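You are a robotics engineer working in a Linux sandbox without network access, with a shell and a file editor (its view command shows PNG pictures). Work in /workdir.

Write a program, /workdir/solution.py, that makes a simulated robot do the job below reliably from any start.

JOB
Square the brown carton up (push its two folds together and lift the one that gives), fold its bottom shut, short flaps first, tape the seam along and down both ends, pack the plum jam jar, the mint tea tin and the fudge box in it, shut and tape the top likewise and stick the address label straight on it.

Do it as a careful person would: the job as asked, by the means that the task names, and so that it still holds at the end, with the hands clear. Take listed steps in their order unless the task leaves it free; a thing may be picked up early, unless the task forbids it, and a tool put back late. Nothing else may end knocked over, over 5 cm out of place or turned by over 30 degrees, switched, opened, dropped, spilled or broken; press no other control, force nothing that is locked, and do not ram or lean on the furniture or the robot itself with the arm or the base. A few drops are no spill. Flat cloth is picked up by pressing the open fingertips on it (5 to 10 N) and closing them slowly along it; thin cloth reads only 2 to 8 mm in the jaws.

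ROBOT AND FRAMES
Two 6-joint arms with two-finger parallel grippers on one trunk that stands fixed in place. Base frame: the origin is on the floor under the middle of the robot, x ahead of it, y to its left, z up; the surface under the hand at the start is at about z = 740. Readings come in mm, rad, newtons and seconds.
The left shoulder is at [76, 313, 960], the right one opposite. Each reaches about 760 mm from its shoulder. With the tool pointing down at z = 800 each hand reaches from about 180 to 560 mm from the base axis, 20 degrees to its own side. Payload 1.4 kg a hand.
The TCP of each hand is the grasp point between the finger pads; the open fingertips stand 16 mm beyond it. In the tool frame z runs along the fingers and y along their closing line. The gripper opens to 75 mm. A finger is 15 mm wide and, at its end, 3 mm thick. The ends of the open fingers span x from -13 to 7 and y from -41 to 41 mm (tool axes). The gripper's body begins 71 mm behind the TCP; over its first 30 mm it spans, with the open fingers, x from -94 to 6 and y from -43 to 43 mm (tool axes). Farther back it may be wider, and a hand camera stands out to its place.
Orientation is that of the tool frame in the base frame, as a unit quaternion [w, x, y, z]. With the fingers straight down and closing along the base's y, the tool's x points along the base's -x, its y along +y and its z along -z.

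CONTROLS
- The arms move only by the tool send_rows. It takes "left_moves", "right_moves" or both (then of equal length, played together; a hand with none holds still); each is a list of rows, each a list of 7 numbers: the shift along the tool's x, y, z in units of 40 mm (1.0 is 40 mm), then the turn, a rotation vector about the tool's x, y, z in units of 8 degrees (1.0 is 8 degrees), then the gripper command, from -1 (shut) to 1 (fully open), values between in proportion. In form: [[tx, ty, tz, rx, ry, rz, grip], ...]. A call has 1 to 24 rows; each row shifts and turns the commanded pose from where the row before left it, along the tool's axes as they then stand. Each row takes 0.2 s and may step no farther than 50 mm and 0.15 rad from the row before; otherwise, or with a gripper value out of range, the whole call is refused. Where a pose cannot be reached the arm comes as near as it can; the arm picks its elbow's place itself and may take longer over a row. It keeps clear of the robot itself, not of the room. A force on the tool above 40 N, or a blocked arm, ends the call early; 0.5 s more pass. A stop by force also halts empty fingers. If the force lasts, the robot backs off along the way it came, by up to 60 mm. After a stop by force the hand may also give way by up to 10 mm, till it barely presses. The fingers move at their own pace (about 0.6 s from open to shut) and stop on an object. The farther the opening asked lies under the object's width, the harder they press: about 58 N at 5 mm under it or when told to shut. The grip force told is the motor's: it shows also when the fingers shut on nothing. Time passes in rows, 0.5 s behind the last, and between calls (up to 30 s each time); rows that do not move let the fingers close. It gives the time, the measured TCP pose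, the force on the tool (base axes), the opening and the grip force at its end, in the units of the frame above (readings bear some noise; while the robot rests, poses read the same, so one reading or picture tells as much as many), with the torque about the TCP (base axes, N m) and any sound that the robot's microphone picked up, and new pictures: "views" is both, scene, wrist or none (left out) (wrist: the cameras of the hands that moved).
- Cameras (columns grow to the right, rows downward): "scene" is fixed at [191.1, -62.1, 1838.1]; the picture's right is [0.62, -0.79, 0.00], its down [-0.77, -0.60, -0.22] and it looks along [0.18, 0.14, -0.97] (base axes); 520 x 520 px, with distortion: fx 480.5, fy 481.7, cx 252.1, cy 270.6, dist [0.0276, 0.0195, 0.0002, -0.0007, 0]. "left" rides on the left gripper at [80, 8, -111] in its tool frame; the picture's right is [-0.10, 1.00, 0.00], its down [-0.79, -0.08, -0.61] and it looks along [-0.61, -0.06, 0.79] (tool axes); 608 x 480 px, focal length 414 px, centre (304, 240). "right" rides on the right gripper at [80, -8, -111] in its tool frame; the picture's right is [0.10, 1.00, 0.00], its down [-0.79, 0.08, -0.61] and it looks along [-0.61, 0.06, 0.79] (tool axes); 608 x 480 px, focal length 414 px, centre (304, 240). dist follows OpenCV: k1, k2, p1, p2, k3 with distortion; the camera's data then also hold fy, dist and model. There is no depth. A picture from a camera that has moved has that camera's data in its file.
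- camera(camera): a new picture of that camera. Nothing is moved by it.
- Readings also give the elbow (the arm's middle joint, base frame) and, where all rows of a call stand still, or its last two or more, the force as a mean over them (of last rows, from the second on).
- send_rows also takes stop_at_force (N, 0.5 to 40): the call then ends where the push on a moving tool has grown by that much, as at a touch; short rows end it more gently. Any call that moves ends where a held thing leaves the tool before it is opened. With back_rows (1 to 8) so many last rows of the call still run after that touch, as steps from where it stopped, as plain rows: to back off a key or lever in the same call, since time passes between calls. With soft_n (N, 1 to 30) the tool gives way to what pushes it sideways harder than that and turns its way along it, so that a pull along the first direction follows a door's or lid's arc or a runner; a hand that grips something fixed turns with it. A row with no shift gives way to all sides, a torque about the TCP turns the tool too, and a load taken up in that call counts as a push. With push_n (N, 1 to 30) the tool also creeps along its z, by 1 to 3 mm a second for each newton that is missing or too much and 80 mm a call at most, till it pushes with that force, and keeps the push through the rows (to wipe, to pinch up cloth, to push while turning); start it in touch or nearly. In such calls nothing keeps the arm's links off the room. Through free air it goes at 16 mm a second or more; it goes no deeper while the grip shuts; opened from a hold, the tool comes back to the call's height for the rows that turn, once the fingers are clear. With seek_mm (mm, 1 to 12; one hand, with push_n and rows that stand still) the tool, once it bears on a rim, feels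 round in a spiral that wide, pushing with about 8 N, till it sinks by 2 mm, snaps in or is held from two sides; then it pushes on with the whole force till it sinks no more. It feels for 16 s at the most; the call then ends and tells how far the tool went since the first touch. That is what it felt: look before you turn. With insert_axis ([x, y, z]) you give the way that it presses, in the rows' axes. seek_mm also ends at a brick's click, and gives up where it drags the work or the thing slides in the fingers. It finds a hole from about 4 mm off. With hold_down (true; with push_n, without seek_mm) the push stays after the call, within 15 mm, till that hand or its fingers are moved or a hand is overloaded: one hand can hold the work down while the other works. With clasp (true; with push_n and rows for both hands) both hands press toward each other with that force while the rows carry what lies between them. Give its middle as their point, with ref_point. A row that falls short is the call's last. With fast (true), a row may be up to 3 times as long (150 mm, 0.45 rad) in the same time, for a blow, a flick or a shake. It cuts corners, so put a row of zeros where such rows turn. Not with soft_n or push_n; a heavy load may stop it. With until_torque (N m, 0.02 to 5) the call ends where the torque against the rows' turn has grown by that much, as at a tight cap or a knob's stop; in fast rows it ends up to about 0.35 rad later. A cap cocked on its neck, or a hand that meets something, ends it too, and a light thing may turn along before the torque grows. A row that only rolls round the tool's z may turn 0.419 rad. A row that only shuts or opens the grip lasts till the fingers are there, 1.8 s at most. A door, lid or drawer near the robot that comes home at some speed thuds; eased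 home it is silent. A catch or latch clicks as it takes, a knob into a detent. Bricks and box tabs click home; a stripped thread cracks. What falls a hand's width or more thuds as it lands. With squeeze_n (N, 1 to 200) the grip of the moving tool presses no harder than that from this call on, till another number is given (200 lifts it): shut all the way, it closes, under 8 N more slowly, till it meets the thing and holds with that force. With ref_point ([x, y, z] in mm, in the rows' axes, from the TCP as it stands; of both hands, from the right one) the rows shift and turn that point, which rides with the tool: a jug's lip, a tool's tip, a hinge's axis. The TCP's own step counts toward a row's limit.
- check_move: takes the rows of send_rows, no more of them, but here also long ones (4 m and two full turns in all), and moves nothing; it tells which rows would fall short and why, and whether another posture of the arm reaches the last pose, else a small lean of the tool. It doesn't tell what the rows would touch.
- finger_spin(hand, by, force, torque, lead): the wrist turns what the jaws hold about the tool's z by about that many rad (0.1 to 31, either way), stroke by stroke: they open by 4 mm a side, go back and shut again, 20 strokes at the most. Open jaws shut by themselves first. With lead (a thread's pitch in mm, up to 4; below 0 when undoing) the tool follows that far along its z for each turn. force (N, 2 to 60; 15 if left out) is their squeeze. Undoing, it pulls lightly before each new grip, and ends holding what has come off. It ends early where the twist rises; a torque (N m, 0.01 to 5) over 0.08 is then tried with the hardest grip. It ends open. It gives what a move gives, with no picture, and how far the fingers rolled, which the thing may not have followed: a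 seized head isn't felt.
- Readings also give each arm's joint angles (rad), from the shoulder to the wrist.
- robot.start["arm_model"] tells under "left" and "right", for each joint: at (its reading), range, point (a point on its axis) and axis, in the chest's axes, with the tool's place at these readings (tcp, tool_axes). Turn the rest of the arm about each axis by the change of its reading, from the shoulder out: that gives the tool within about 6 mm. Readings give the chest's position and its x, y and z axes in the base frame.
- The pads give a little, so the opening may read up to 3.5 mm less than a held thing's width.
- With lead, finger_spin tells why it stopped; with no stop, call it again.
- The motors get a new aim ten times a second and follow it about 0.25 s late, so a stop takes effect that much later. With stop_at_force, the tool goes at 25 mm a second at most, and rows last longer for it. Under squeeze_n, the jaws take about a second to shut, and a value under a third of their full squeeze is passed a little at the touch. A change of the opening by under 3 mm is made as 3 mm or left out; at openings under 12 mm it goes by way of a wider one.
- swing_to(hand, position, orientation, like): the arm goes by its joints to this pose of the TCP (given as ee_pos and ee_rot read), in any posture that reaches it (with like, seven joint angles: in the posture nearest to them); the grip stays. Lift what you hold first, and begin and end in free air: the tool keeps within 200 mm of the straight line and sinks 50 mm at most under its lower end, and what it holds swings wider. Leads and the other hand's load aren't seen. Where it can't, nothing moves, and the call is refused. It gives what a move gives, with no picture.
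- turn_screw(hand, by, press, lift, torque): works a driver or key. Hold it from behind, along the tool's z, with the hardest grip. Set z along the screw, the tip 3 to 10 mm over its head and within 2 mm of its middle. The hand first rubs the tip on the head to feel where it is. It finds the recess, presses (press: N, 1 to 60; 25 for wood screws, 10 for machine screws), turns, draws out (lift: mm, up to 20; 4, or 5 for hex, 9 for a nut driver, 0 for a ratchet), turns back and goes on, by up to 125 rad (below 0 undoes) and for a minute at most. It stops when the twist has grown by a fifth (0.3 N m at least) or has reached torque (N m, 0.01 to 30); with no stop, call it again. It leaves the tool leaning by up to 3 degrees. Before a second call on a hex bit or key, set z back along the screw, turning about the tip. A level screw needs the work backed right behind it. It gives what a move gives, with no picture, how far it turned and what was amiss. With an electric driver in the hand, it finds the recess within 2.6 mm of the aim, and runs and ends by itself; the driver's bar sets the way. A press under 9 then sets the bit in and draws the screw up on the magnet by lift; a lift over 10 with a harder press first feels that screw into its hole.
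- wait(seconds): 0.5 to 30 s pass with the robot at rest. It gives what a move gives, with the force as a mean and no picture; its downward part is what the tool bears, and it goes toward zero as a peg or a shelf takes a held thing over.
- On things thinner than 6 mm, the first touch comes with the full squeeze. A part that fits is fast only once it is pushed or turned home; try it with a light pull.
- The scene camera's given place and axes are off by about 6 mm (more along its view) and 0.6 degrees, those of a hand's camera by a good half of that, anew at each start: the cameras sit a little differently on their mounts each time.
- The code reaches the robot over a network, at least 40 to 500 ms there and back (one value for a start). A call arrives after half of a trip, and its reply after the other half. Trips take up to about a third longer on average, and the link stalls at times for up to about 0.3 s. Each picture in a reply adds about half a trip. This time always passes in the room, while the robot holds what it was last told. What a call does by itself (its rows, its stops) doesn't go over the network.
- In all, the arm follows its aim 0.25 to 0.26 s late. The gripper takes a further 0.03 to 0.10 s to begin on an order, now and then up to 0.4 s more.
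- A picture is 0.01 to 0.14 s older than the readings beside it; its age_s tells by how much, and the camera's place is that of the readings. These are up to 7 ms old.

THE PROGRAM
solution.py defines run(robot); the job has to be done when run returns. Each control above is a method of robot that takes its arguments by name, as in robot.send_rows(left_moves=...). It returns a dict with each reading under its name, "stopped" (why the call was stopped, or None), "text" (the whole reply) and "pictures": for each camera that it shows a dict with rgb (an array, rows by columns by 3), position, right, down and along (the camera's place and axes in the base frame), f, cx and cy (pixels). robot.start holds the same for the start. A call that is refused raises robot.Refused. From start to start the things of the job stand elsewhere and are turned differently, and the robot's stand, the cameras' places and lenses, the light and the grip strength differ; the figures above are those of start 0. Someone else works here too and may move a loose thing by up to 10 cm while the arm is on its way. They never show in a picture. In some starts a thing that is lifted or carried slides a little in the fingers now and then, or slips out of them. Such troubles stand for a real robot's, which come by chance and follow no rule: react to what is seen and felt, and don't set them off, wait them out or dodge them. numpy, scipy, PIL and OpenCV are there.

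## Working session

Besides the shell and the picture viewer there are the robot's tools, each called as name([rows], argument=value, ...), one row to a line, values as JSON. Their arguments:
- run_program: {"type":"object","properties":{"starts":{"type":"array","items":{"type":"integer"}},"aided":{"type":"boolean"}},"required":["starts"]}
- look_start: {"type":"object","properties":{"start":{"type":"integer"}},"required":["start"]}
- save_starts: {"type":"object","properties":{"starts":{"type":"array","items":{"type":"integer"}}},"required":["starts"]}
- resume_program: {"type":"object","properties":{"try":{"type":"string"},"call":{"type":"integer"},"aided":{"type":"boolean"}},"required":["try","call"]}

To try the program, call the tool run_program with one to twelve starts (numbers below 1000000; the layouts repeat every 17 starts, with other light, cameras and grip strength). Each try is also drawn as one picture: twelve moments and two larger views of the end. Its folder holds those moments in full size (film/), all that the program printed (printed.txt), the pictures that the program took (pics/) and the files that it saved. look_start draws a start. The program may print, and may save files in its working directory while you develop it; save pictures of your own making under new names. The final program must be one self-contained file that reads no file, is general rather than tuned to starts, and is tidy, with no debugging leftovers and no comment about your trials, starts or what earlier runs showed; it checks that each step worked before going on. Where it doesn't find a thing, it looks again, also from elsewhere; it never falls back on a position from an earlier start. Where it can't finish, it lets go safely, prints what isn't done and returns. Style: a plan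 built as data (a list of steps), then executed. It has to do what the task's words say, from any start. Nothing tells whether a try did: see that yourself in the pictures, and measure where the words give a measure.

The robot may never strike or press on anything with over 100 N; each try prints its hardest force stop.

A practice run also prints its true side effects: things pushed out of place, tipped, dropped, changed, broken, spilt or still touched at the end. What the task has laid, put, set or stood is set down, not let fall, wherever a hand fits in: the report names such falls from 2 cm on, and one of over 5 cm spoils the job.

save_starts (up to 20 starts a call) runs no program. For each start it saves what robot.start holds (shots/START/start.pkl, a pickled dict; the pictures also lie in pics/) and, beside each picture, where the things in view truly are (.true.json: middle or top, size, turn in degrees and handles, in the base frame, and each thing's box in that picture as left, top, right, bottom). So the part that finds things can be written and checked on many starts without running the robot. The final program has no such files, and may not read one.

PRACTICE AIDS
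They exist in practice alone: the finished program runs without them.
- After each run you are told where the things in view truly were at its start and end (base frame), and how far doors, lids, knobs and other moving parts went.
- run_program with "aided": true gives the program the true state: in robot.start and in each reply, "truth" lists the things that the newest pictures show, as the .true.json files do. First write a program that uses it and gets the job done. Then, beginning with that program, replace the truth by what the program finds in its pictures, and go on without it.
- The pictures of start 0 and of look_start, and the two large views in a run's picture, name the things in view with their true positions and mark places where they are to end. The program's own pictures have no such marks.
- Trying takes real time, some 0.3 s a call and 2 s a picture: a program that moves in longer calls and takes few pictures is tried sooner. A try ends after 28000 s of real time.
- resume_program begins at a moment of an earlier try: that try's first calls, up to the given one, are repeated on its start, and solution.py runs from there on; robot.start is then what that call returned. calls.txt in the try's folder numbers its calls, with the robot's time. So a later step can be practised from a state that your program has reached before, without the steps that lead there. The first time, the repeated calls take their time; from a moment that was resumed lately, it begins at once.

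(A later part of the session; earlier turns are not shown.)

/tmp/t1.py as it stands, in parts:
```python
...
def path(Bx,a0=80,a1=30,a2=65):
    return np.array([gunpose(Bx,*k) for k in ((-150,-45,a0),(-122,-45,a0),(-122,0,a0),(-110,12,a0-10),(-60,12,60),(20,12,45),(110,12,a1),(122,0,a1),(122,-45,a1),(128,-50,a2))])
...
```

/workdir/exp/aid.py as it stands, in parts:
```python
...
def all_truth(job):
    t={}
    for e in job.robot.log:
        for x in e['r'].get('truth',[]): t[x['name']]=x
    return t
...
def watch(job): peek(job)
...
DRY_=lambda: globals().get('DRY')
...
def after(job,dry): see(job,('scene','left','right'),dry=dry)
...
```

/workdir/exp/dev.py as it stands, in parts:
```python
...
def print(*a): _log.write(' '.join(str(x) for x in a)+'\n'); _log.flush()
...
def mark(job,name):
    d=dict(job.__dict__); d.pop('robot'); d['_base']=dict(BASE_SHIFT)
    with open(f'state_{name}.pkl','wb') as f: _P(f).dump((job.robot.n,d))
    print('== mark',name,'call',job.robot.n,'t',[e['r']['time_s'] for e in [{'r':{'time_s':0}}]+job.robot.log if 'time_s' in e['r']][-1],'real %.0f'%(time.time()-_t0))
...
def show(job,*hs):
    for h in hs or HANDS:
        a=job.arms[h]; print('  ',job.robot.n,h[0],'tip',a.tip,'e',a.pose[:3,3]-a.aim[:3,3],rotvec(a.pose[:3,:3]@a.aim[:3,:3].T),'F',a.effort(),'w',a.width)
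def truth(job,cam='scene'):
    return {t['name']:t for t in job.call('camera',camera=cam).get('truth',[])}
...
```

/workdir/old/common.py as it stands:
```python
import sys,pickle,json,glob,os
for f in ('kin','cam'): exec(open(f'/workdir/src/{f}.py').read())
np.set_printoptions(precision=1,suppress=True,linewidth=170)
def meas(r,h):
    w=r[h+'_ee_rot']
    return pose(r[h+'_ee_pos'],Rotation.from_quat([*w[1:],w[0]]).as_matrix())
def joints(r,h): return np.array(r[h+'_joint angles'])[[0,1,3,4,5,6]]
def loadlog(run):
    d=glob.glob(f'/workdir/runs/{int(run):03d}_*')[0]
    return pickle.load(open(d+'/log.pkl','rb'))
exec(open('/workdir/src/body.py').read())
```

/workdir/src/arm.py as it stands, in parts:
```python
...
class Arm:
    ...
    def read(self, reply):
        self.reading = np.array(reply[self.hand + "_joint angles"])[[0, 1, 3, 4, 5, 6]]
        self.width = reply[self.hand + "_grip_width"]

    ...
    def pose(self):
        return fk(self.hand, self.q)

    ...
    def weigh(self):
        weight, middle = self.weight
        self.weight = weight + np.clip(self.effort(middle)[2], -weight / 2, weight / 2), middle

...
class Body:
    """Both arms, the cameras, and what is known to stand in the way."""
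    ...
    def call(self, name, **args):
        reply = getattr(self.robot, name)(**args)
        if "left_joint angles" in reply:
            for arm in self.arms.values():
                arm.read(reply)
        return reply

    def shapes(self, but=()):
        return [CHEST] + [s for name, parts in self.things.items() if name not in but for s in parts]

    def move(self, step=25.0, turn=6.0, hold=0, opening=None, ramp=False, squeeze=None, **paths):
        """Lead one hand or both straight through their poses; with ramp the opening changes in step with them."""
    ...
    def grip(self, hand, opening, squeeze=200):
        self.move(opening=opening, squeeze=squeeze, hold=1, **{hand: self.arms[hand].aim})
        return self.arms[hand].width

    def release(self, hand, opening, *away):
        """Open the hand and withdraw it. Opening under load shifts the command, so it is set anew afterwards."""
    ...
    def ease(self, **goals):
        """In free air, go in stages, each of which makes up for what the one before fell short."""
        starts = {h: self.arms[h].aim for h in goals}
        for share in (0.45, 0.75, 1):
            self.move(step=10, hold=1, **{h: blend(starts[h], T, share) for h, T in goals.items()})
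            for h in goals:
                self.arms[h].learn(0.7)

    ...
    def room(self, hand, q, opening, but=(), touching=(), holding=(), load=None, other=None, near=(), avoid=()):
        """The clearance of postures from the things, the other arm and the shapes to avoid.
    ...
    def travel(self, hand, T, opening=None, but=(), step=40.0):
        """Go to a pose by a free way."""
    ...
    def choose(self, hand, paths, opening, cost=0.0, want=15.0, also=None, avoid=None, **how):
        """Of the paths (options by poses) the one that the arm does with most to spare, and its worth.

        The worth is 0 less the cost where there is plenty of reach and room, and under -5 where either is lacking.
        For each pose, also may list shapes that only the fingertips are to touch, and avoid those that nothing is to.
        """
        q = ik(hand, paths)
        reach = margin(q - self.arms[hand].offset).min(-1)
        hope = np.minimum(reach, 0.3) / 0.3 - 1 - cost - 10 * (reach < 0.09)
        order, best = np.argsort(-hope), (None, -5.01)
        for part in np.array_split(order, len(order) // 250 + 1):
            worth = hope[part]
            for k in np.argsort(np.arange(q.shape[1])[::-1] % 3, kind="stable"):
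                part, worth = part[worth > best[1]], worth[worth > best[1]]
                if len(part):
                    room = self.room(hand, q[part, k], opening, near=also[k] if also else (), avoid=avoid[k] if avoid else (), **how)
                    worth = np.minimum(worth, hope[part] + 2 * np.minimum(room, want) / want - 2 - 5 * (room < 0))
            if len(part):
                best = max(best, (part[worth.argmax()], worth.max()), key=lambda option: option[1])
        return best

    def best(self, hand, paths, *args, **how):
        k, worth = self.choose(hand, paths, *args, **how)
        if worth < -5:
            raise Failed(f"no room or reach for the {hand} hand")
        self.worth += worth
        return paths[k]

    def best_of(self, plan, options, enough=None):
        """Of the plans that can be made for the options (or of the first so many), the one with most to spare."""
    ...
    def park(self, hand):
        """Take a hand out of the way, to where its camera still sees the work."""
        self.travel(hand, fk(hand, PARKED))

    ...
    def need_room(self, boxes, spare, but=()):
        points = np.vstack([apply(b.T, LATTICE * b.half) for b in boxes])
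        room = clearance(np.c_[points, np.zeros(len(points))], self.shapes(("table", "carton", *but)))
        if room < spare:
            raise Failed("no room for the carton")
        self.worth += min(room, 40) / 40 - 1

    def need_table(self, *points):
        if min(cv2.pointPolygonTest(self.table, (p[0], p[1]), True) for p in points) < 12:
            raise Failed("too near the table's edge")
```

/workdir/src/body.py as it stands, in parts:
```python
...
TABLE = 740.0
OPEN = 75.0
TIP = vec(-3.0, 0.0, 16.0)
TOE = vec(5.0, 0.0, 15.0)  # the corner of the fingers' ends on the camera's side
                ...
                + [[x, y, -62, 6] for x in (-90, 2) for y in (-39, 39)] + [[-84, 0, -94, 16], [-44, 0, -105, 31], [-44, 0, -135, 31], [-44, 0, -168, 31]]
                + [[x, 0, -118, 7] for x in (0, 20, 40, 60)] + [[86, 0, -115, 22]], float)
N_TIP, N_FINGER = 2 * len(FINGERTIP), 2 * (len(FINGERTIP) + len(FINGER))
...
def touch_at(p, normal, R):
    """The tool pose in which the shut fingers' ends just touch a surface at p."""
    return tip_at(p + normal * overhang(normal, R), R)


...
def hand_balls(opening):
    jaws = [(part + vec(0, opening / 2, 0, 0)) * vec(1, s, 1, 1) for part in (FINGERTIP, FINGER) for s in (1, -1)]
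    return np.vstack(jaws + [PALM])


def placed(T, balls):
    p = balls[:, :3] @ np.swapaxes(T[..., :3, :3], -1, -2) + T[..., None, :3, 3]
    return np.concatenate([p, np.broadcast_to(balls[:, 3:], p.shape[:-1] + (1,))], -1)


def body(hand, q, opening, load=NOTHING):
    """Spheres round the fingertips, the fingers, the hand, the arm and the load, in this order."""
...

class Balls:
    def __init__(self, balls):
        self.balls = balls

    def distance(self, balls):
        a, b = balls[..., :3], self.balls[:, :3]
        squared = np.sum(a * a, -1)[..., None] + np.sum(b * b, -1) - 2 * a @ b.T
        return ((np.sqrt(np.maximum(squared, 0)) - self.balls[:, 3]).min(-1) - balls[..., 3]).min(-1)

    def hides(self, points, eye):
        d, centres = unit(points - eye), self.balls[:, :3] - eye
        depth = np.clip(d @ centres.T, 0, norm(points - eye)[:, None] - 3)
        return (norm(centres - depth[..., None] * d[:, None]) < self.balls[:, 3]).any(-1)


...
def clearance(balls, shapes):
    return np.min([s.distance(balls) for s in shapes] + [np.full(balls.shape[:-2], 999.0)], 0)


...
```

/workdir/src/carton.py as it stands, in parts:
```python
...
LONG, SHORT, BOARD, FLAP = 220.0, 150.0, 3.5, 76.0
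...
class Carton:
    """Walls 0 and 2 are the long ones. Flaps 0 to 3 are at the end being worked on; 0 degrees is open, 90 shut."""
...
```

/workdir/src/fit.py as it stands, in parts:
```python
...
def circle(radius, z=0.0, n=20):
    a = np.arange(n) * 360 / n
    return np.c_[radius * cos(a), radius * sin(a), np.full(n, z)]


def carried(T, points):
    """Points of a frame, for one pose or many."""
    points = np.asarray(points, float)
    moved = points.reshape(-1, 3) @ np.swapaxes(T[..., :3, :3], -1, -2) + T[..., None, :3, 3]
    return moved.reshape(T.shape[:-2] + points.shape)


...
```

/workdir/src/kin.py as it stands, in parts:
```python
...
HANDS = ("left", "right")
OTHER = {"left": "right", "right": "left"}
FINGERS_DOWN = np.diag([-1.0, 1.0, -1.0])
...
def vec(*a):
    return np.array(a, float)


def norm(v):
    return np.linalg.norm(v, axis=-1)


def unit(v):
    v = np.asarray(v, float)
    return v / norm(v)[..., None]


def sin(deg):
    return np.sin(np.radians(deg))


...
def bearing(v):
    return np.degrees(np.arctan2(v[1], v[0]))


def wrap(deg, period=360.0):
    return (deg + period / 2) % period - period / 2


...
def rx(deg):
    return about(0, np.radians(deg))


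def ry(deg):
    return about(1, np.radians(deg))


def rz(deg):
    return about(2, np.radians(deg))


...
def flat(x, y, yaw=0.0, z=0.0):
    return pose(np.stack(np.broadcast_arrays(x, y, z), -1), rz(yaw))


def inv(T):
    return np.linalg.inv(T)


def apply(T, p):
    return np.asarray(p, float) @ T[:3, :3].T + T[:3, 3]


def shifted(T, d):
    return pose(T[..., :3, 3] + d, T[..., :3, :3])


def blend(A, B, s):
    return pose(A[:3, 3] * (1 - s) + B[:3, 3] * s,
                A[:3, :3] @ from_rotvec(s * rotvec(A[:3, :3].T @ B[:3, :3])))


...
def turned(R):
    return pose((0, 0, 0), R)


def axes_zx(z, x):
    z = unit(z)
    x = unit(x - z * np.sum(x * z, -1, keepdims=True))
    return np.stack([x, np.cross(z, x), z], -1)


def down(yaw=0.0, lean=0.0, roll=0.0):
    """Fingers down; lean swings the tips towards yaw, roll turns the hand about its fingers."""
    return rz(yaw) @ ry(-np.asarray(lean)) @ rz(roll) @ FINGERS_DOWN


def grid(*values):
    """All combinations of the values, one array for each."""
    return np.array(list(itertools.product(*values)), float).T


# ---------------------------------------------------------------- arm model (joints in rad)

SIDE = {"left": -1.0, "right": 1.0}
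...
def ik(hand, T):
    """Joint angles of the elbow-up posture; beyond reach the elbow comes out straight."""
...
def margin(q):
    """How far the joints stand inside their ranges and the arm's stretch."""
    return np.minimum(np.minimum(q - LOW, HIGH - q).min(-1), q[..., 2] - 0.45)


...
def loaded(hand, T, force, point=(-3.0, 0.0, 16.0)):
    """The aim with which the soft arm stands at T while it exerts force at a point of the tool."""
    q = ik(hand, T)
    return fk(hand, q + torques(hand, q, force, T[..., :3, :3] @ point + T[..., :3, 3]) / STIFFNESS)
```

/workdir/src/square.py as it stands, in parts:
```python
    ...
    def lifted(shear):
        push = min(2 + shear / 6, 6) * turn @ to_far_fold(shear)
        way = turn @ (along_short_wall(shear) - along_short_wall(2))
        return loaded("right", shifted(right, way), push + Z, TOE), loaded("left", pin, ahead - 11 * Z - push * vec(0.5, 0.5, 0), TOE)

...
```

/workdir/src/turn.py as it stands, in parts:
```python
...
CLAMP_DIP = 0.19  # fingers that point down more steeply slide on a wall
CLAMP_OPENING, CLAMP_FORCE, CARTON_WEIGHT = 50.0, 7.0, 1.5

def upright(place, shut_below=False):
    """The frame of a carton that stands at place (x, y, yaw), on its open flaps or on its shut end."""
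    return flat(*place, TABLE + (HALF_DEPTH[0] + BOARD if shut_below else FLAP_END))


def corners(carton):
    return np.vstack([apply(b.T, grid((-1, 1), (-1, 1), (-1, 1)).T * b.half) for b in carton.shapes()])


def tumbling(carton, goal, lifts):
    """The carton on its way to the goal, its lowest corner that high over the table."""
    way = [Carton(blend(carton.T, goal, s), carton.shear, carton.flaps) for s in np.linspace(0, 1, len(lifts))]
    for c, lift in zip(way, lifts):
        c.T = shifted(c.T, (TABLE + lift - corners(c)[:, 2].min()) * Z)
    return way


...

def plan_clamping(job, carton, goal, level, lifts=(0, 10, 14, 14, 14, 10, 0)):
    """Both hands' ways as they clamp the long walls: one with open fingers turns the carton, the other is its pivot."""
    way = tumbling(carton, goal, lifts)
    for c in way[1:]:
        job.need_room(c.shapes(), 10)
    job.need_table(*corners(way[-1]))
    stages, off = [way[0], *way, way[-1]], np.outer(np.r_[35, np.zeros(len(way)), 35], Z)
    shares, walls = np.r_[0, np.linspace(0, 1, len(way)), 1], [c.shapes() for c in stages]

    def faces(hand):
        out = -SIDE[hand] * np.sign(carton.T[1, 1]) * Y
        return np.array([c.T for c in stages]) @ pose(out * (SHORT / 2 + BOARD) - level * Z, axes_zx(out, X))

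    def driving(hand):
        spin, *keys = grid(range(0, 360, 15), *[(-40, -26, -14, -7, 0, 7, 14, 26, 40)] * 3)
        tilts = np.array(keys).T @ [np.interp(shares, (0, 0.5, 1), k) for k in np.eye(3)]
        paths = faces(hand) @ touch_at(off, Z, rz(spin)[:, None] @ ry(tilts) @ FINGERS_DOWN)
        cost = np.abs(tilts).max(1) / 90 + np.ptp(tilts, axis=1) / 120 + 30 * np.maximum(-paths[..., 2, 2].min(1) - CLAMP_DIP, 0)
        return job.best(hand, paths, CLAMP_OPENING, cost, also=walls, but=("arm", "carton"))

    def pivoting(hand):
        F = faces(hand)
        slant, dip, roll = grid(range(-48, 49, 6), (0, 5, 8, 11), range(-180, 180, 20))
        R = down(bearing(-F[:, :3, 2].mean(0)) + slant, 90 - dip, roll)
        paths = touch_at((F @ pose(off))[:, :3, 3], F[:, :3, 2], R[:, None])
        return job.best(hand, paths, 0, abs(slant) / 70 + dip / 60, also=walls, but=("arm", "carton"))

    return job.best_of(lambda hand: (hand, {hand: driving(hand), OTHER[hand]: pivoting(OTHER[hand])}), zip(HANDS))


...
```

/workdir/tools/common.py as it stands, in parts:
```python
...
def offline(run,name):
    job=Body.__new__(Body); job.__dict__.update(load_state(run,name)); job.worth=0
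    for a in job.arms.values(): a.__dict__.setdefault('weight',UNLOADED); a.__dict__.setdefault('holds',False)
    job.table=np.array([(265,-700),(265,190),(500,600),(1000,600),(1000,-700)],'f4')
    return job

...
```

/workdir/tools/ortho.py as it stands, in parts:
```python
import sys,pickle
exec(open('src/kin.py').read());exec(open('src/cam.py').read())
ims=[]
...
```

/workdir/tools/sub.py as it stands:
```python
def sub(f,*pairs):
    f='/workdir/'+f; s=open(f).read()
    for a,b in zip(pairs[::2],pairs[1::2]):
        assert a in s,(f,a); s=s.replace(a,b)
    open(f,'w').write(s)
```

View /workdir/runs/070_start10/film.png

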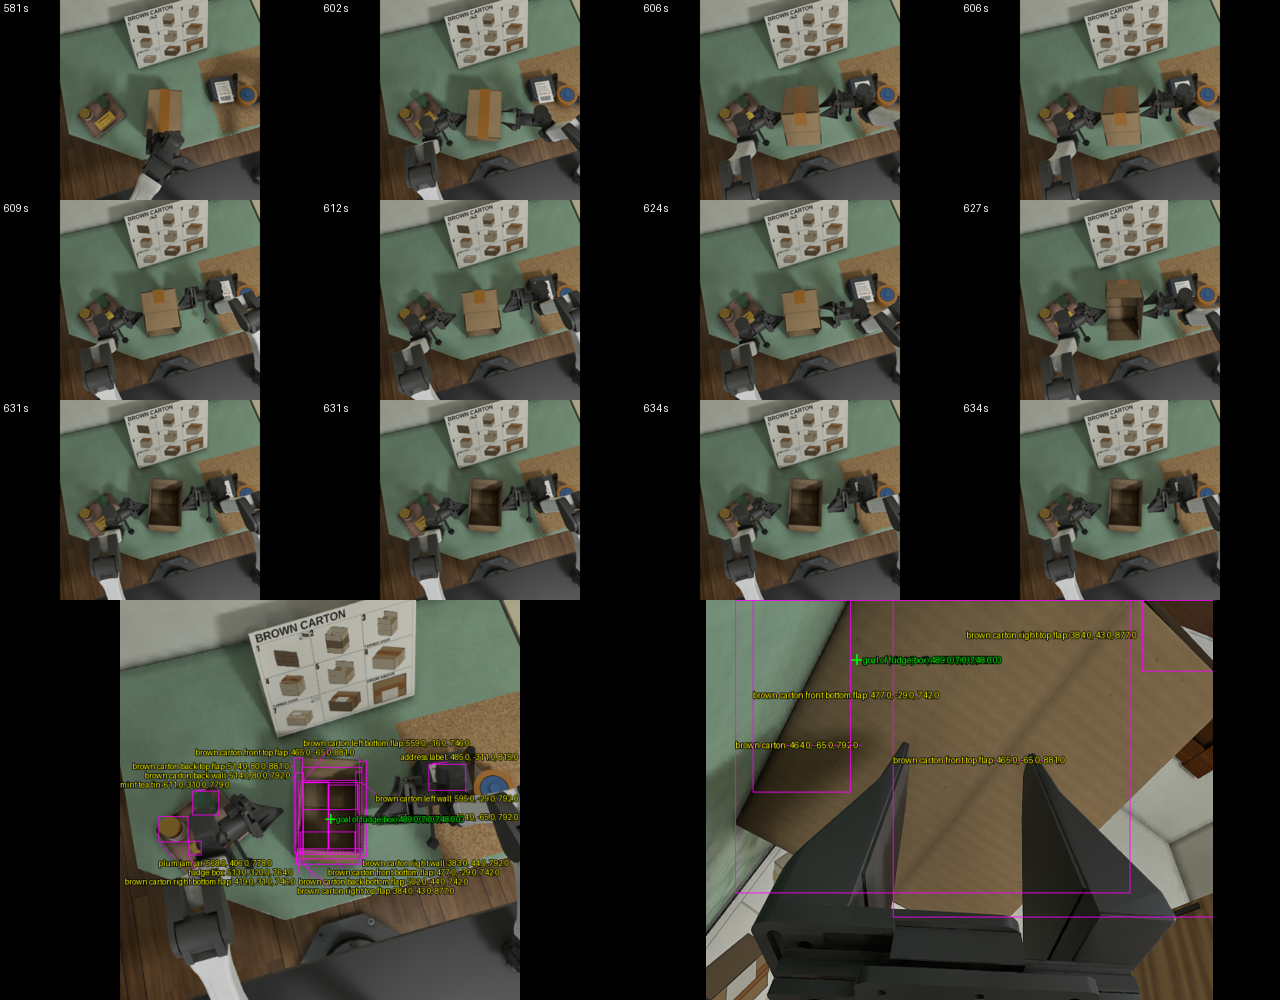

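```bash
cd /workdir; cp src/turn.py old/turn_070.py; python3 - <<'E'
import sys; sys.path.insert(0,'tools')
from sub import sub
s=open('src/turn.py').read()
s=s[:s.index('def plan_clamping')]+'''def plan_clamping(job, carton, goal, level, lift):
    """Both hands' ways as they clamp the long walls: one with open fingers turns the carton, the other is its pivot."""
    way = tumbling(carton, goal, lift * vec(0, 0.7, 1, 1, 1, 0.7, 0))
    for c in way[1:]:
        job.need_room(c.shapes(), 10)
    job.need_table(*(corners(way[-1]) * 0.7 + goal[:3, 3] * 0.3))
    stages, off = [way[0], *way, way[-1]], np.outer(np.r_[35, np.zeros(len(way)), 35], Z)
    shares, walls = np.r_[0, np.linspace(0, 1, len(way)), 1], [c.shapes() for c in stages]

    def faces(hand):
        out = -SIDE[hand] * np.sign(carton.T[1, 1]) * Y
        return np.array([c.T for c in stages]) @ pose(out * (SHORT / 2 + BOARD) + level * Z, axes_zx(out, X))

    def driving(hand):
        spin, *keys = grid(range(0, 360, 15), *[(-40, -26, -14, -7, 0, 7, 14, 26, 40)] * 3)
        tilts = np.array(keys).T @ [np.interp(shares, (0, 0.5, 1), k) for k in np.eye(3)]
        paths = faces(hand) @ touch_at(off, Z, rz(spin)[:, None] @ ry(tilts) @ FINGERS_DOWN)
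        cost = np.abs(tilts).max(1) / 90 + np.ptp(tilts, axis=1) / 120 + 30 * np.maximum(-paths[..., 2, 2].min(1) - CLAMP_DIP, 0)
        return job.best(hand, paths[cost < 4], CLAMP_OPENING, cost[cost < 4], also=walls, but=("arm", "carton"))

    def pivoting(hand):
        F = faces(hand)
        slant, dip, roll = grid(range(-48, 49, 6), (0, 5, 8, 11), range(-180, 180, 20))
        R = down(bearing(-F[:, :3, 2].mean(0)) + slant, 90 - dip, roll)
        paths = touch_at((F @ pose(off))[:, :3, 3], F[:, :3, 2], R[:, None])
        return job.best(hand, paths, 0, abs(slant) / 70 + dip / 60, also=walls, but=("arm", "carton"))

    def plan(driver):
        pivot = pivoting(OTHER[driver])
        return way[-1], driver, {driver: driving(driver), OTHER[driver]: pivot}

    return job.best_of(plan, zip(HANDS))


def clamp_and_carry(job, carton, driver, paths, drag):
    """Clamp the carton between the hands and lead it along the paths against a force of drag."""
    job.reach({h: P[0] for h, P in paths.items()}, {driver: CLAMP_OPENING, OTHER[driver]: 0})
    job.ease(**{h: blend(P[1], P[0], 0.15) for h, P in paths.items()})
    inward = {h: unit(carried(paths[OTHER[h]], TIP) - carried(paths[h], TIP)) for h in HANDS}
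    pressing = {h: loaded(h, P, CLAMP_FORCE * inward[h]) for h, P in paths.items()}
    leading = {h: loaded(h, P, CLAMP_FORCE * inward[h] + drag / 2) for h, P in paths.items()}
    job.move(step=6, hold=1, **{h: [paths[h][1], pressing[h][1]] for h in HANDS})
    job.move(step=12, turn=4, hold=1, **{h: [*leading[h][1:-1], shifted(pressing[h][-2], -4 * Z)] for h in HANDS})
    job.move(step=8, **{h: paths[h][-2:] for h in HANDS})
    job.expect(carton)


def plan_setting_down(job, carton, places):
    """From its end, the carton goes on to stand on its taped bottom."""
    options = [(flat(*place) @ turned(ry(180)), level) for place in places for level in (-34, -40)]
    return job.best_of(lambda goal, level: plan_clamping(job, carton, goal, level, 14), options, 3)


def turn_on_end(job, places):
    def plan(x, y, yaw, level):
        first = plan_clamping(job, job.carton, flat(x, y, yaw) @ turned(ry(90)), level, 14)
        plan_setting_down(job, first[0], places[:3])
        return first

    options = nearest(grid(range(440, 521, 20), range(-20, 61, 20), (-20, -10, 0), (-20, -34)).T, (480, 40, -10, -20))
    clamp_and_carry(job, *job.best_of(plan, options[:40], 3), CARTON_WEIGHT * Z)


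def turn_open_end_up(job, places):
    carton, driver, paths = plan_setting_down(job, job.carton, places)
    clamp_and_carry(job, Carton(carton.T @ turned(ry(180)), 90, np.roll(carton.flaps, 4)), driver, paths, CARTON_WEIGHT * Z)


def shift_carton(job, places, weight):
    """Slide the upright carton to the first of the places where it can be brought."""
    options = [(flat(*place), level) for place in places for level in (34, 20)]
    carton, driver, paths = job.best_of(lambda goal, level: plan_clamping(job, job.carton, goal, level, 0), options, 2)
    way = carton.T[:3, 3] - job.carton.T[:3, 3]
    clamp_and_carry(job, carton, driver, paths, SLIDING_FRICTION * weight * way / max(norm(way), 10))
'''
s=s.replace("CLAMP_OPENING, CLAMP_FORCE, CARTON_WEIGHT = 50.0, 7.0, 1.5","CLAMP_OPENING, CLAMP_FORCE, CARTON_WEIGHT, SLIDING_FRICTION = 50.0, 7.0, 1.5, 0.3")
open('src/turn.py','w').write(s)
sub('src/kin.py','''# ---------------------------------------------------------------- arm model''','''def nearest(options, wish, scale=1.0):
    return options[np.argsort(norm((options - wish) * scale), kind="stable")]


# ---------------------------------------------------------------- arm model''')
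sub('src/body.py','''class Balls:''','''class Cylinder(Box):
    def distance(self, balls):
        p = (balls[..., :3] - self.T[:3, 3]) @ self.T[:3, :3]
        d = np.stack([norm(p[..., :2]), np.abs(p[..., 2])], -1) - self.half[1:]
        return (norm(np.maximum(d, 0)) + np.minimum(d.max(-1), 0) - balls[..., 3]).min(-1)


class Balls:''',
'''[[86, 0, -115, 22]]''','''[[85, 0, -116, 18]]''')
sub('src/arm.py','''        q = ik(hand, paths)
        reach =''','''        q = ik(hand, paths)
        reach =''','''    def best(self, hand, paths, *args, **how):
        k, worth = self.choose(hand, paths, *args, **how)''','''    def best(self, hand, paths, *args, **how):
        k, worth = self.choose(hand, paths, *args, **how) if len(paths) else (None, -9)''')
E
cat > src/pack.py <<'E'

# ---------------------------------------------------------------- packing

GRIP_DEPTH, FLOOR = 25.0, TABLE + 8


class Goods:
    """A thing to pack; its frame is in the middle of its foot. The spot leaves the near flap room to swing in."""

    def __init__(self, name, size, squeeze, weight, spot, leans):
        self.name, self.size, self.squeeze, self.weight = name, vec(*size), squeeze, weight
        self.spot, self.leans, self.round = vec(*spot), leans, size[0] == size[1]
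        self.T = None

    def shape(self, T):
        return (Cylinder if self.round else Box)(T @ pose(self.size[2] / 2 * Z), self.size)

    def balls(self):
        length, width, height = self.size
        rim = circle(width / 2 - 8, 8, 8) if self.round else grid(np.linspace(8 - length / 2, length / 2 - 8, 4), (8 - width / 2, width / 2 - 8), (8,)).T
        return np.c_[np.vstack([rim, rim + (height - 16) * Z]), np.full(2 * len(rim), 8)]

    def grasps(self, heading, lean, tilt=0.0, along=0.0):
        R = rz(heading) @ rx(tilt) @ down(0, lean)
        return pose(np.multiply.outer(along, X) + (self.size[2] - GRIP_DEPTH) * Z - R @ TOE, R)


def goods_to_pack():
    return [Goods("fudge box", (100, 45, 40), 12, 1.0, (2, 0), range(-12, 5, 4)),
            Goods("plum jam jar", (54, 54, 68), 35, 2.0, (81, 37), range(40, 61, 5)),
            Goods("mint tea tin", (51, 51, 70), 20, 1.0, (82, -37), range(40, 61, 5))]


def picking(grasps):
    """Hand poses before a grasp, at it and with the thing lifted."""
    return np.stack([shifted(grasps @ pose(-25 * Z), 35 * Z), grasps, shifted(grasps, 40 * Z)], -3)


def plan_pick(job, goods, T, lean):
    heading, = grid(range(0, 360, 10) if goods.round else (0, 180))
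    paths = picking(T @ goods.grasps(heading, lean))
    return job.best("left", paths, OPEN, want=20, but=("arm", goods.name), touching=("table", "tray"))


def plan_put_in(job, goods, carton, lean):
    """The hand's way down into the carton; it barely fits, so it leans away from the walls."""
    heights = vec(190, 140, 100, 50, 0)
    aside = np.sign(goods.spot[1])
    yaw, tilt, rear, ahead = grid(*((range(0, 25, 4), range(0, 13, 2)) if aside else ((0,), (0,))), range(0, 31, 5), range(-24, 1, 6))
    spots = np.c_[np.outer((0.85, 0.85, 0.9, 1, 1), goods.spot), heights + FLOOR - carton.T[2, 3]]
    spots = spots + np.multiply.outer(np.outer(ahead, (1, 1, 0.5, 0, 0)), X) + np.outer(sin(tilt), goods.size[1] / 2 * Z)[:, None]
    R = (rz(aside * yaw) @ rx(aside * tilt))[:, None] @ ry(-np.outer(rear, (1, 0.6, 0.2, 0, 0)))
    grasp = goods.grasps(0.0, lean)
    paths = carton.T @ pose(spots, R) @ grasp
    return job.best("left", paths, goods.size[1] + 7, tilt / 16 + yaw / 80 + rear / 60 - ahead / 100, want=9,
                    but=("arm", "carton", goods.name), avoid=[carton.shapes()] * len(heights))


def plan_packing(job, goods, T, carton):
    return job.best_of(lambda lean: (lean, plan_pick(job, goods, T, lean), plan_put_in(job, goods, carton, lean)), zip(goods.leans))


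def pick_up(job, goods, path):
    arm = job.arms["left"]
    job.park("right")
    job.travel("left", path[0], OPEN)
    job.ease(left=path[1])
    job.grasp("left", goods.size[1] - 6, goods.size[1] + 9, "the " + goods.name, path[0], goods.squeeze)
    held = inv(arm.pose) @ goods.T
    del job.things[goods.name]
    arm.load, arm.weight = placed(held, goods.balls()), (goods.weight, apply(held, goods.size[2] / 2 * Z))
    job.move(step=12, hold=1, left=path[2])
    arm.weigh()


def pack(job, goods):
    arm = job.arms["left"]
    lean, pick, put = plan_packing(job, goods, goods.T, job.carton)
    print('#', goods.name, 'lean', lean, 'room', job.room('left', ik('left', put), goods.size[1] + 7, but=('arm', goods.name)), margin(ik('left', put)).round(2).tolist(), (put[-1, :3, :3].T @ job.carton.T[:3, :3] * 100).round().tolist())
    pick_up(job, goods, pick)
    show(job, 'left'); print('   weight %.1f' % arm.weight[0])
    job.travel("left", put[0])
    job.ease(left=put[1])
    job.watch()
    job.move(step=10, hold=1, left=put[2:-1])
    job.watch(); show(job, 'left')
    job.move(step=7, hold=1, left=put[-1])
    job.watch(); show(job, 'left')
    goods.T = job.carton.T @ pose((*goods.spot, FLOOR - job.carton.T[2, 3]))
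    job.things[goods.name] = [goods.shape(goods.T)]
    job.release("left", goods.size[1] + 7, *put[-2::-1])
E
echo src/pack.py >> src/ORDER
cat >> exp/aid.py <<'E'
def expect(job,carton): job.carton=carton; job.things['carton']=carton.shapes()
Body.expect=expect
_peek=peek
def peek(job,cams=('scene',),say=True):
    c=_peek(job,cams,say)
    if c.T[2,2]>0.9 and c.T[0,0]<0: c=Carton(c.T@turned(rz(180)),c.shear,c.flaps[[2,3,0,1,6,7,4,5]])
    return c
def true_goods(job,cams=('scene','left')):
    t=dict(job.t0)
    if not DRY_():
        for c in cams: t.update(truth(job,c))
        t.update(all_truth(job))
    for g in job.goods:
        if DRY_() and g.T is not None: continue
        e=t[g.name]; g.T=flat(*e['centre'][:2],e['yaw'],e['centre'][2]-g.size[2]/2); job.things[g.name]=[g.shape(g.T)]
        print('    ',g.name,apply(inv(job.carton.T),e['centre']),'z',e['centre'][2],'yaw %.0f'%wrap(e['yaw']-bearing(job.carton.T[:,0]),180),'tilt',e.get('tilt'))
E
cat > /tmp/a.py <<'E'
exec(open('/workdir/tools/common.py').read())
job=offline(70,'turned'); goods=goods_to_pack()
for g in goods: job.things.pop(g.name)
for place in [(420,100,-28),(400,80,-30),(440,80,-28),(440,40,-20),(400,40,-20),(380,60,-35),(480,20,-20)]:
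    c=Carton(upright(place,True),90,[0]*4+[90]*4); job.things['carton']=c.shapes(); o=f'{place} r{norm(vec(*place[:2])-(60,300)):.0f} '
    for g in goods:
        r=[]
        for lean in g.leans:
            job.worth=0
            try: P=plan_put_in(job,g,c,lean); r.append('%d:%.1f'%(lean,job.worth))
            except Failed: pass
        o+='\n    '+g.name+' '+' '.join(r); job.things[g.name]=[g.shape(c.T@pose((*g.spot,FLOOR-c.T[2,3])))]
    for g in goods: job.things.pop(g.name)
    print(o)
E
time python3 /tmp/a.py
```

```text
(420, 100, -28) r412 
    fudge box 
    plum jam jar 45:-2.7 50:-1.6 55:-0.9 60:-1.8
    mint tea tin 
(400, 80, -30) r405 
    fudge box 
    plum jam jar 45:-2.7 50:-1.6 55:-0.9 60:-1.8
    mint tea tin 
(440, 80, -28) r439 
    fudge box 
    plum jam jar 45:-2.7 50:-1.6 55:-0.9 60:-1.8
    mint tea tin 
(440, 40, -20) r460 
    fudge box 
    plum jam jar 45:-2.7 50:-1.6 55:-0.9 60:-1.8
    mint tea tin 
(400, 40, -20) r428 
    fudge box 
    plum jam jar 45:-2.7 50:-1.6 55:-0.9 60:-1.8
    mint tea tin 
(380, 60, -35) r400 
    fudge box 
    plum jam jar 45:-2.7 50:-1.6 55:-0.9 60:-1.8
    mint tea tin 
(480, 20, -20) r505 
    fudge box 
    plum jam jar 45:-2.7 50:-1.6 55:-0.9 60:-1.8
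    mint tea tin 
real	0m28.043s
user	0m26.602s
sys	0m1.339s
```

```bash
cd /workdir; cat > /tmp/a.py <<'E'
exec(open('/workdir/tools/common.py').read())
job=offline(70,'turned'); goods=goods_to_pack()
place=(420,100,-28)
c=Carton(upright(place,True),90,[0]*4+[90]*4)
def worst(T,op,shapes):
    q=ik('left',T); B=body('left',q,op); d=np.array([s.distance(B[:,None]) for s in shapes])
    o=''
    for k in np.argsort(d.min(1))[:3]:
        i=d[k].argmin(); o+=f' | shape{k} ball{i} {d[k,i]:.0f} at {apply(inv(c.T),B[i,:3])+(0,0,794)} r{B[i,3]:.0f}'
    return f'm{margin(q):.2f}'+o
g=goods[0]
for lean in (-12,-6,0,6,12,20,30):
  for al in (0,):
    print(lean,al,worst(c.T@pose((2,0,FLOOR-794))@g.grasps(0.,lean,0.,al),52,c.shapes()))
print(N_TIP,N_FINGER,len(hand_balls(0)))
g=goods[2]; jar=goods[1].shape(c.T@pose((81,37,FLOOR-794)))
for yaw in (0,-10,-20):
  for tilt in (0,-4,-8):
    print(yaw,tilt,worst(c.T@pose((82,-37,FLOOR-794),rz(yaw)@rx(tilt))@g.grasps(0.,55),58,c.shapes()+[jar]))
E
time python3 /tmp/a.py
```

```text
-12 0 m0.09 | shape5 ball53 -18 at [111.7   0.  851.1] r16 | shape1 ball42 -11 at [106.2  31.  829.8] r15 | shape8 ball5 15 at [ 17.1 -27.5 761.8] r3
-6 0 m0.37 | shape5 ball62 -21 at [119.4  -0.4 933. ] r38 | shape1 ball41 -4 at [ 98.6   0.  840.3] r15 | shape8 ball5 17 at [ 17.1 -27.5 763.4] r3
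0 0 m0.58 | shape5 ball62 -9 at [101.   -0.4 944.3] r38 | shape1 ball34 4 at [ 93. -38. 832.] r13 | shape7 ball61 14 at [-78.   0. 894.] r18
6 0 m0.77 | shape7 ball61 1 at [-91.3   0.  884.9] r18 | shape5 ball63 4 at [103.4  -0.7 956. ] r36 | shape1 ball34 12 at [ 85.3 -38.  841.1] r13
12 0 m0.96 | shape7 ball61 -11 at [-103.5    0.   874.5] r18 | shape3 ball61 16 at [-103.5    0.   874.5] r18 | shape10 ball1 19 at [  2.6  27.5 765.2] r3
20 0 m1.20 | shape7 ball61 -14 at [-118.     0.   858.7] r18 | shape3 ball61 0 at [-118.     0.   858.7] r18 | shape10 ball1 19 at [  2.3  27.5 765.2] r3
30 0 m1.03 | shape7 ball60 -8 at [-112.1    0.   850.7] r7 | shape3 ball61 1 at [-132.8    0.   836.4] r18 | shape10 ball1 19 at [  1.9  27.5 765.2] r3
10 40 62
0 0 m0.95 | shape4 ball36 -14 at [ 47.3 -78.  863.7] r13 | shape0 ball37 -14 at [ 31.8 -78.  841.6] r13 | shape12 ball11 8 at [ 73.2  -3.  818.7] r6
0 -4 m0.95 | shape0 ball37 -9 at [ 31.8 -71.4 844.2] r13 | shape4 ball37 -9 at [ 31.8 -71.4 844.2] r13 | shape12 ball11 3 at [ 73.2   1.9 816.2] r6
0 -8 m0.94 | shape0 ball38 -4 at [ 26.6 -73.5 840.2] r5 | shape4 ball37 -3 at [ 31.8 -64.6 846.4] r13 | shape12 ball11 -2 at [ 73.2   6.5 813.3] r6
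-10 0 m0.95 | shape4 ball34 -15 at [ 70.6 -76.6 907.1] r13 | shape0 ball37 -7 at [ 25.4 -68.7 841.6] r13 | shape12 ball15 3 at [ 62.8   4.  818.6] r8
-10 -4 m0.96 | shape4 ball34 -4 at [ 72.6 -65.6 909.6] r13 | shape12 ball15 -2 at [ 63.6   8.7 815.8] r8 | shape0 ball37 -0 at [ 26.6 -62.1 844.2] r13
-10 -8 m0.98 | shape12 ball15 -6 at [ 64.4  13.3 812.7] r8 | shape4 ball37 7 at [ 27.8 -55.4 846.4] r13 | shape0 ball38 7 at [ 21.1 -63.4 840.2] r5
-20 0 m0.98 | shape4 ball34 -12 at [ 63.9 -74.  907.1] r13 | shape12 ball15 -2 at [ 70.2   6.7 818.6] r8 | shape0 ball28 -2 at [ 62.1 -69.1 844.8] r8
-20 -4 m1.01 | shape12 ball15 -8 at [ 71.8  11.2 815.8] r8 | shape4 ball34 -2 at [ 67.7 -63.5 909.6] r13 | shape5 ball19 1 at [ 95.7  13.3 903.9] r13
-20 -8 m1.04 | shape12 ball15 -11 at [ 73.4  15.6 812.7] r8 | shape5 ball19 -2 at [ 99.4  23.4 899.9] r13 | shape1 ball0 5 at [101.7  -3.4 801.6] r3
real	0m0.420s
user	0m0.535s
sys	0m0.057s
```

```bash
cd /workdir; cat > /tmp/a.py <<'E'
exec(open('/workdir/tools/common.py').read())
job=offline(70,'turned'); goods=goods_to_pack()
place=(485,15,-20)
c=Carton(upright(place,True),90,[0]*4+[90]*4); W=c.shapes()
for GRIP_DEPTH in (25,18):
  print('depth',GRIP_DEPTH)
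  g=goods[0]
  for lean in (10,15,20,25,30,35):
    al=np.arange(0,44,2.); T=c.T@pose((2,0,FLOOR-794))@g.grasps(0.*al,lean+0*al,0.*al,al); q=ik('left',T); d=clearance(body('left',q,52),W); k=d.argmax()
    print('  fudge',lean,'along',al[k],'room %.1f'%d[k],'m%.2f'%margin(q[k]))
  for yj,yt,xt in ((37,-37,82),(42,-37,82),(46,-37,82),(46,-32,82),(46,-42,82),(42,-42,82)):
    o=f'  {yj} {yt}'
    for g,spot,ex in ((goods[1],(81,yj),[]),(goods[2],(xt,yt),[goods[1].shape(c.T@pose((81,yj,FLOOR-794)))])):
        lean,yaw,tilt=grid(range(35,61,5),range(-8,25,4),range(0,15,2)); s=np.sign(spot[1])
        T=c.T@pose(vec(*spot,FLOOR-794)+np.outer(sin(tilt)*26,Z),rz(s*yaw)@rx(s*tilt))@g.grasps(0*lean,lean,0*lean,0*lean)
        d=clearance(body('left',ik('left',T),g.size[1]+6),W+ex); k=(d-tilt/10).argmax(); o+=f' | room {d[k]:.1f} lean {lean[k]} yaw {yaw[k]} tilt {tilt[k]}'
    print(o)
E
time python3 /tmp/a.py
```

```text
depth 25
  fudge 10 along 42.0 room -2.6 m-0.21
  fudge 15 along 22.0 room 3.0 m0.02
  fudge 20 along 30.0 room 3.1 m0.32
  fudge 25 along 38.0 room 3.7 m0.50
  fudge 30 along 42.0 room 1.2 m0.68
  fudge 35 along 0.0 room -1.2 m1.13
  37 -37 | room 12.1 lean 60.0 yaw 8.0 tilt 14.0 | room -0.8 lean 60.0 yaw 8.0 tilt 6.0
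  42 -37 | room 10.5 lean 60.0 yaw 12.0 tilt 14.0 | room 1.8 lean 60.0 yaw 8.0 tilt 6.0
  46 -37 | room 7.4 lean 60.0 yaw 16.0 tilt 14.0 | room 4.6 lean 60.0 yaw 8.0 tilt 8.0
  46 -32 | room 7.4 lean 60.0 yaw 16.0 tilt 14.0 | room 2.9 lean 60.0 yaw 8.0 tilt 4.0
  46 -42 | room 7.4 lean 60.0 yaw 16.0 tilt 14.0 | room 4.8 lean 60.0 yaw 8.0 tilt 12.0
  42 -42 | room 10.5 lean 60.0 yaw 12.0 tilt 14.0 | room 2.8 lean 60.0 yaw 8.0 tilt 10.0
depth 18
  fudge 10 along 42.0 room -3.3 m-0.21
  fudge 15 along 22.0 room 3.0 m-0.01
  fudge 20 along 30.0 room 3.1 m0.30
  fudge 25 along 38.0 room 3.7 m0.49
  fudge 30 along 42.0 room 1.2 m0.67
  fudge 35 along 0.0 room -1.2 m1.13
  37 -37 | room 13.8 lean 60.0 yaw 8.0 tilt 14.0 | room 0.4 lean 60.0 yaw 8.0 tilt 6.0
  42 -37 | room 10.8 lean 60.0 yaw 12.0 tilt 14.0 | room 2.5 lean 60.0 yaw 8.0 tilt 6.0
  46 -37 | room 8.1 lean 60.0 yaw 12.0 tilt 14.0 | room 5.2 lean 55.0 yaw 4.0 tilt 10.0
  46 -32 | room 8.1 lean 60.0 yaw 12.0 tilt 14.0 | room 3.8 lean 55.0 yaw 8.0 tilt 6.0
  46 -42 | room 8.1 lean 60.0 yaw 12.0 tilt 14.0 | room 5.1 lean 60.0 yaw 12.0 tilt 8.0
  42 -42 | room 10.8 lean 60.0 yaw 12.0 tilt 14.0 | room 3.5 lean 55.0 yaw 12.0 tilt 8.0
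real	0m1.226s
user	0m1.243s
sys	0m0.152s
```

```bash
cd /workdir; python3 - <<'E'
import sys; sys.path.insert(0,'tools')
from sub import sub
sub('src/pack.py','GRIP_DEPTH, FLOOR = 25.0','GRIP_DEPTH, FLOOR = 22.0',
'''    def grasps(self, heading, lean, tilt=0.0, along=0.0):
        R = rz(heading) @ rx(tilt) @ down(0, lean)
        return pose(np.multiply.outer(along, X) + (self.size[2] - GRIP_DEPTH) * Z - R @ TOE, R)
''','''    def grasp(self, lean, along):
        return pose((along, 0, self.size[2] - GRIP_DEPTH), down(0, lean)) @ pose(-TOE)
''',
'''spot, leans):''','''spot, grips):''','''self.spot, self.leans, self.round = vec(*spot), leans,''','''self.spot, self.grips, self.round = vec(*spot), grips,''',
'''(2, 0), range(-12, 5, 4))''','''(4, 0), ((15, 20), (20, 28), (25, 35)))''',
'''(81, 37), range(40, 61, 5))''','''(81, 44), [(lean, 0) for lean in range(45, 61, 5)])''',
'''(82, -37), range(40, 61, 5))''','''(82, -39), [(lean, 0) for lean in range(45, 61, 5)])''',
'''def plan_pick(job, goods, T, lean):''','''def plan_pick(job, goods, T, grasp):''',
'''picking(T @ goods.grasps(heading, lean))''','''picking(T @ turned(rz(heading)) @ grasp)''',
'''carton, lean):''','''carton, grasp):''','''    grasp = goods.grasps(0.0, lean)
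''','',
'''(range(0, 25, 4), range(0, 13, 2))''','''(range(0, 17, 4), range(4, 15, 2))''','range(0, 31, 5), range(-24, 1, 6))','range(0, 31, 10), range(-16, 17, 8))',
'tilt / 16 + yaw / 80 + rear / 60 - ahead / 100, want=9','tilt / 20 + yaw / 80 + rear / 100 + abs(ahead + 8) / 60, want=9',
'''    return job.best_of(lambda lean: (lean, plan_pick(job, goods, T, lean), plan_put_in(job, goods, carton, lean)), zip(goods.leans))''',
'''    grasps = [(goods.grasp(*grip),) for grip in goods.grips]
    return job.best_of(lambda grasp: (plan_pick(job, goods, T, grasp), plan_put_in(job, goods, carton, grasp)), grasps)''',
'lean, pick, put =','pick, put =',"'lean', lean, ","'lean', np.degrees(np.arccos(-pick[1,2,2])).round(), ",
'''    pick_up(job, goods, pick)
''','''    pick_up(job, goods, pick)
''')
E
cat > exp/k1.py <<'E'
RESUME=('70','turned')
def main(job):
    c=job.carton; job.expect(Carton(c.T@turned(rz(180)),90,[1]*4+[90]*4))
    job.goods=goods_to_pack(); true_goods(job)
    for g in job.goods:
        pack(job,g); after(job,job.carton); true_goods(job); mark(job,g.name.split()[-1])
E
time tools/b exp/k1.py
```

```text
resume 070_start10 call 334
# fudge box lean 25.0 room [61.3 38.1 15.9  2.1  2.9] [0.39, 0.43, 0.32, 0.32, 0.42] [[-91.0, 0.0, -42.0], [-0.0, 100.0, -0.0], [42.0, 0.0, -91.0]]
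# plum jam jar lean 55.0 room [67.  20.1  9.9  5.1  5.9] [0.71, 0.87, 0.92, 0.93, 0.97] [[-60.0, 12.0, -79.0], [-14.0, 96.0, 24.0], [79.0, 25.0, -56.0]]
# mint tea tin lean 55.0 room [67.1 20.3 10.   2.   2.9] [0.84, 0.99, 1.02, 1.01, 1.05] [[-58.0, -3.0, -81.0], [14.0, 98.0, -14.0], [80.0, -19.0, -57.0]]
real	0m2.182s
user	0m2.245s
sys	0m0.128s
```

resume_program(try="070_start10", call=334, aided=true)

```text
start 10: the program ran to its end; ended at 650 s after 12 calls; force stops 0; side effects: none; picture: runs/071_start10/film.png
truly, at the start (base frame, mm): brown carton middle [449.0, 54.0, 742.0], turned -93.0 degrees; plum jam jar middle [568.0, 406.0, 778.0], turned -66.0 degrees; brown carton inside top [404.0, 57.0, 818.0], turned -93.0 degrees; mint tea tin middle [611.0, 310.0, 779.0], turned -66.0 degrees; fudge box middle [513.0, 320.0, 764.0], turned -64.0 degrees; address label middle [485.0, -311.0, 815.0], turned -96.0 degrees; brown carton back bottom flap middle [352.0, -91.0, 751.0], turned to 0.0 degrees (shut 90.0, open 0.0); brown carton back wall middle [441.0, -95.0, 751.0], turned to 178.0 degrees (shut 90.0, open 0.0); brown carton front bottom flap middle [360.0, 59.0, 742.0], turned to 0.0 degrees (shut 90.0, open 0.0); brown carton left bottom flap middle [366.0, 94.0, 748.0], turned to 0.0 degrees (shut 90.0, open 0.0); brown carton left wall middle [451.0, 89.0, 748.0], turned to 2.0 degrees (shut 90.0, open 0.0); brown carton back top flap middle [530.0, -100.0, 751.0], turned to 0.0 degrees (shut 90.0, open 0.0); brown carton front top flap middle [538.0, 50.0, 742.0], turned to 0.0 degrees (shut 90.0, open 0.0); brown carton left top flap middle [536.0, 85.0, 748.0], turned to 0.0 degrees (shut 90.0, open 0.0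); label feeder middle [511.0, -314.0, 777.0], turned -96.0 degrees
truly, at the end (base frame, mm): brown carton middle [464.0, -65.0, 792.0], turned 161.0 degrees; brown carton inside top [489.0, 7.0, 748.0], turned 161.0 degrees; mint tea tin middle [611.0, 310.0, 779.0], turned -66.0 degrees; fudge box middle [512.0, 320.0, 764.0], turned -64.0 degrees; address label middle [485.0, -311.0, 815.0], turned -96.0 degrees; gift tray middle [554.0, 339.0, 746.0], turned -66.0 degrees; brown carton back wall middle [514.0, 80.0, 792.0], turned to 90.2 degrees (shut 90.0, open 0.0); brown carton back top flap middle [514.0, 80.0, 881.0], turned to 0.9 degrees (shut 90.0, open 0.0); brown carton back bottom flap middle [502.0, 44.0, 742.0], turned to 90.3 degrees (shut 90.0, open 0.0); brown carton right wall middle [383.0, 44.0, 792.0], turned to 89.8 degrees (shut 90.0, open 0.0); brown carton right top flap middle [384.0, 43.0, 877.0], turned to 1.3 degrees (shut 90.0, open 0.0); brown carton right bottom flap middle [419.0, 31.0, 746.0], turned to 89.9 degrees (shut 90.0, open 0.0); blue tape gun middle [422.0, -460.0, 769.0], turned 39.0 degrees; brown carton left bottom flap middle [559.0, -16.0, 746.0], turned to 90.0 degrees (shut 90.0, open 0.0); label feeder middle [511.0, -314.0, 777.0], turned -96.0 degrees; brown carton front top flap middle [465.0, -65.0, 881.0], turned to 1.0 degrees (shut 90.0, open 0.0)
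truly, parts that move: brown carton back bottom flap turns from 90 (shut) to 0 (open) degrees: 0 at the start, 0 to 90.3 on the way, 90.3 at the end; brown carton back wall turns from 90 (shut) to 0 (open) degrees: 178 at the start, 90.2 to 178 on the way, 90.2 at the end; brown carton front bottom flap turns from 90 (shut) to 0 (open) degrees: 0 at the start, 0 to 90.3 on the way, 90.3 at the end; brown carton left bottom flap turns from 90 (shut) to 0 (open) degrees: 0 at the start, 0 to 90 on the way, 90 at the end; brown carton left wall turns from 90 (shut) to 0 (open) degrees: 2 at the start, 2 to 89.8 on the way, 89.8 at the end; brown carton back top flap turns from 90 (shut) to 0 (open) degrees: 0 at the start, 0 to 0.9 on the way, 0.9 at the end; brown carton front top flap turns from 90 (shut) to 0 (open) degrees: 0 at the start, 0 to 1 on the way, 1 at the end; brown carton left top flap turns from 90 (shut) to 0 (open) degrees: 0 at the start, 0 to 1.3 on the way, 1.3 at the end
```

```bash
cd /workdir; tools/last
```

```text
/workdir/runs/071_start10
```

```bash
cd /workdir; cat runs/071_start10/out.txt; cat runs/071_start10/trace.txt; cat tools/last; printf '#!/bin/bash\ncd /workdir; cat $(tools/last)/out.txt\n' > tools/o; chmod +x tools/o
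```

```text
     fudge box [-78.6 303.5 -28.8] z 764.0 yaw -45 tilt 0
     plum jam jar [-54.4 402.7 -14.8] z 778.0 yaw -47 tilt 0
     mint tea tin [ 17.4 325.8 -13.9] z 779.0 yaw -47 tilt 0
# fudge box lean 25.0 room [61.3 38.1 15.9  2.1  2.9] [0.39, 0.43, 0.32, 0.32, 0.42] [[-91.0, 0.0, -42.0], [-0.0, 100.0, -0.0], [42.0, 0.0, -91.0]]
Traceback (most recent call last):
  File "solution.py", line 1847, in run
    try: main(job)
         ~~~~^^^^^
  File "solution.py", line 1940, in main
    pack(job,g); after(job,job.carton); true_goods(job); mark(job,g.name.split()[-1])
    ~~~~^^^^^^^
  File "solution.py", line 1772, in pack
    pick_up(job, goods, pick)
    ~~~~~~~^^^^^^^^^^^^^^^^^^
  File "solution.py", line 1760, in pick_up
    job.grasp("left", goods.size[1] - 6, goods.size[1] + 9, "the " + goods.name, path[0], goods.squeeze)
    ~~~~~~~~~^^^^^^^^^^^^^^^^^^^^^^^^^^^^^^^^^^^^^^^^^^^^^^^^^^^^^^^^^^^^^^^^^^^^^^^^^^^^^^^^^^^^^^^^^^^
  File "solution.py", line 590, in grasp
    raise Failed(f"the fingers missed {what}")
<run_path>.Failed: the fingers missed the fudge box

337 travel:650 t638 r [ 319.5 -307.5 1032. ] F[-1.6 -1.3 2.2] w50
338 travel:650 t641 l [527.2 298.2 826.8] F[ 0.4 -0.2 -2.2] w75
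339 pick_up:1759 t642 l [526.6 294.8 797.6] F[ 0.2 -0.2 -1.5] w75
340 pick_up:1759 t644 l [526.2 289.9 776.4] F[-0.3 0.2 0.3] w75
341 pick_up:1759 t645 l [529.2 288.5 763.6] F[-0.1 0. -0.4] w75
342 pick_up:1760 t646 l [526.9 287.8 758.7] F[-0.2 0.1 1.4] w60
343 release:601 t647 l [527.8 287.8 759.3] F[-0.4 0.1 1.3] w44
344 release:602 t648 l [527.8 287.8 759.3] F[-0.4 0.1 1.3] w75
345 release:603 t650 l [524.3 297.7 816.6] F[-0.1 -0. 1.3] w75
346 swing:619 t650 l [524. 297.6 816.3] F[-0.2 0. 1.3] w75
#!/bin/bash
ls -d /workdir/runs/* | tail -1
```

```bash
cd /workdir; python3 - <<'E'
import sys; sys.path.insert(0,'tools')
from sub import sub
sub('src/arm.py','''        self.move(opening=opening, squeeze=squeeze, hold=1, **{hand: self.arms[hand].aim})
        return self.arms[hand].width''','''        arm, before = self.arms[hand], np.inf
        self.move(opening=opening, squeeze=squeeze, hold=1, **{hand: arm.aim})
        while squeeze < 200 and arm.width < before - 1:
            before = arm.width
            self.call("wait", seconds=0.5)
        return arm.width''')
E
tools/b exp/k1.py
```

```text
resume 070_start10 call 334
# fudge box lean 25.0 room [61.3 38.1 15.9  2.1  2.9] [0.39, 0.43, 0.32, 0.32, 0.42] [[-91.0, 0.0, -42.0], [-0.0, 100.0, -0.0], [42.0, 0.0, -91.0]]
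# plum jam jar lean 55.0 room [67.  20.1  9.9  5.1  5.9] [0.71, 0.87, 0.92, 0.93, 0.97] [[-60.0, 12.0, -79.0], [-14.0, 96.0, 24.0], [79.0, 25.0, -56.0]]
# mint tea tin lean 55.0 room [67.1 20.3 10.   2.   2.9] [0.84, 0.99, 1.02, 1.01, 1.05] [[-58.0, -3.0, -81.0], [14.0, 98.0, -14.0], [80.0, -19.0, -57.0]]
```

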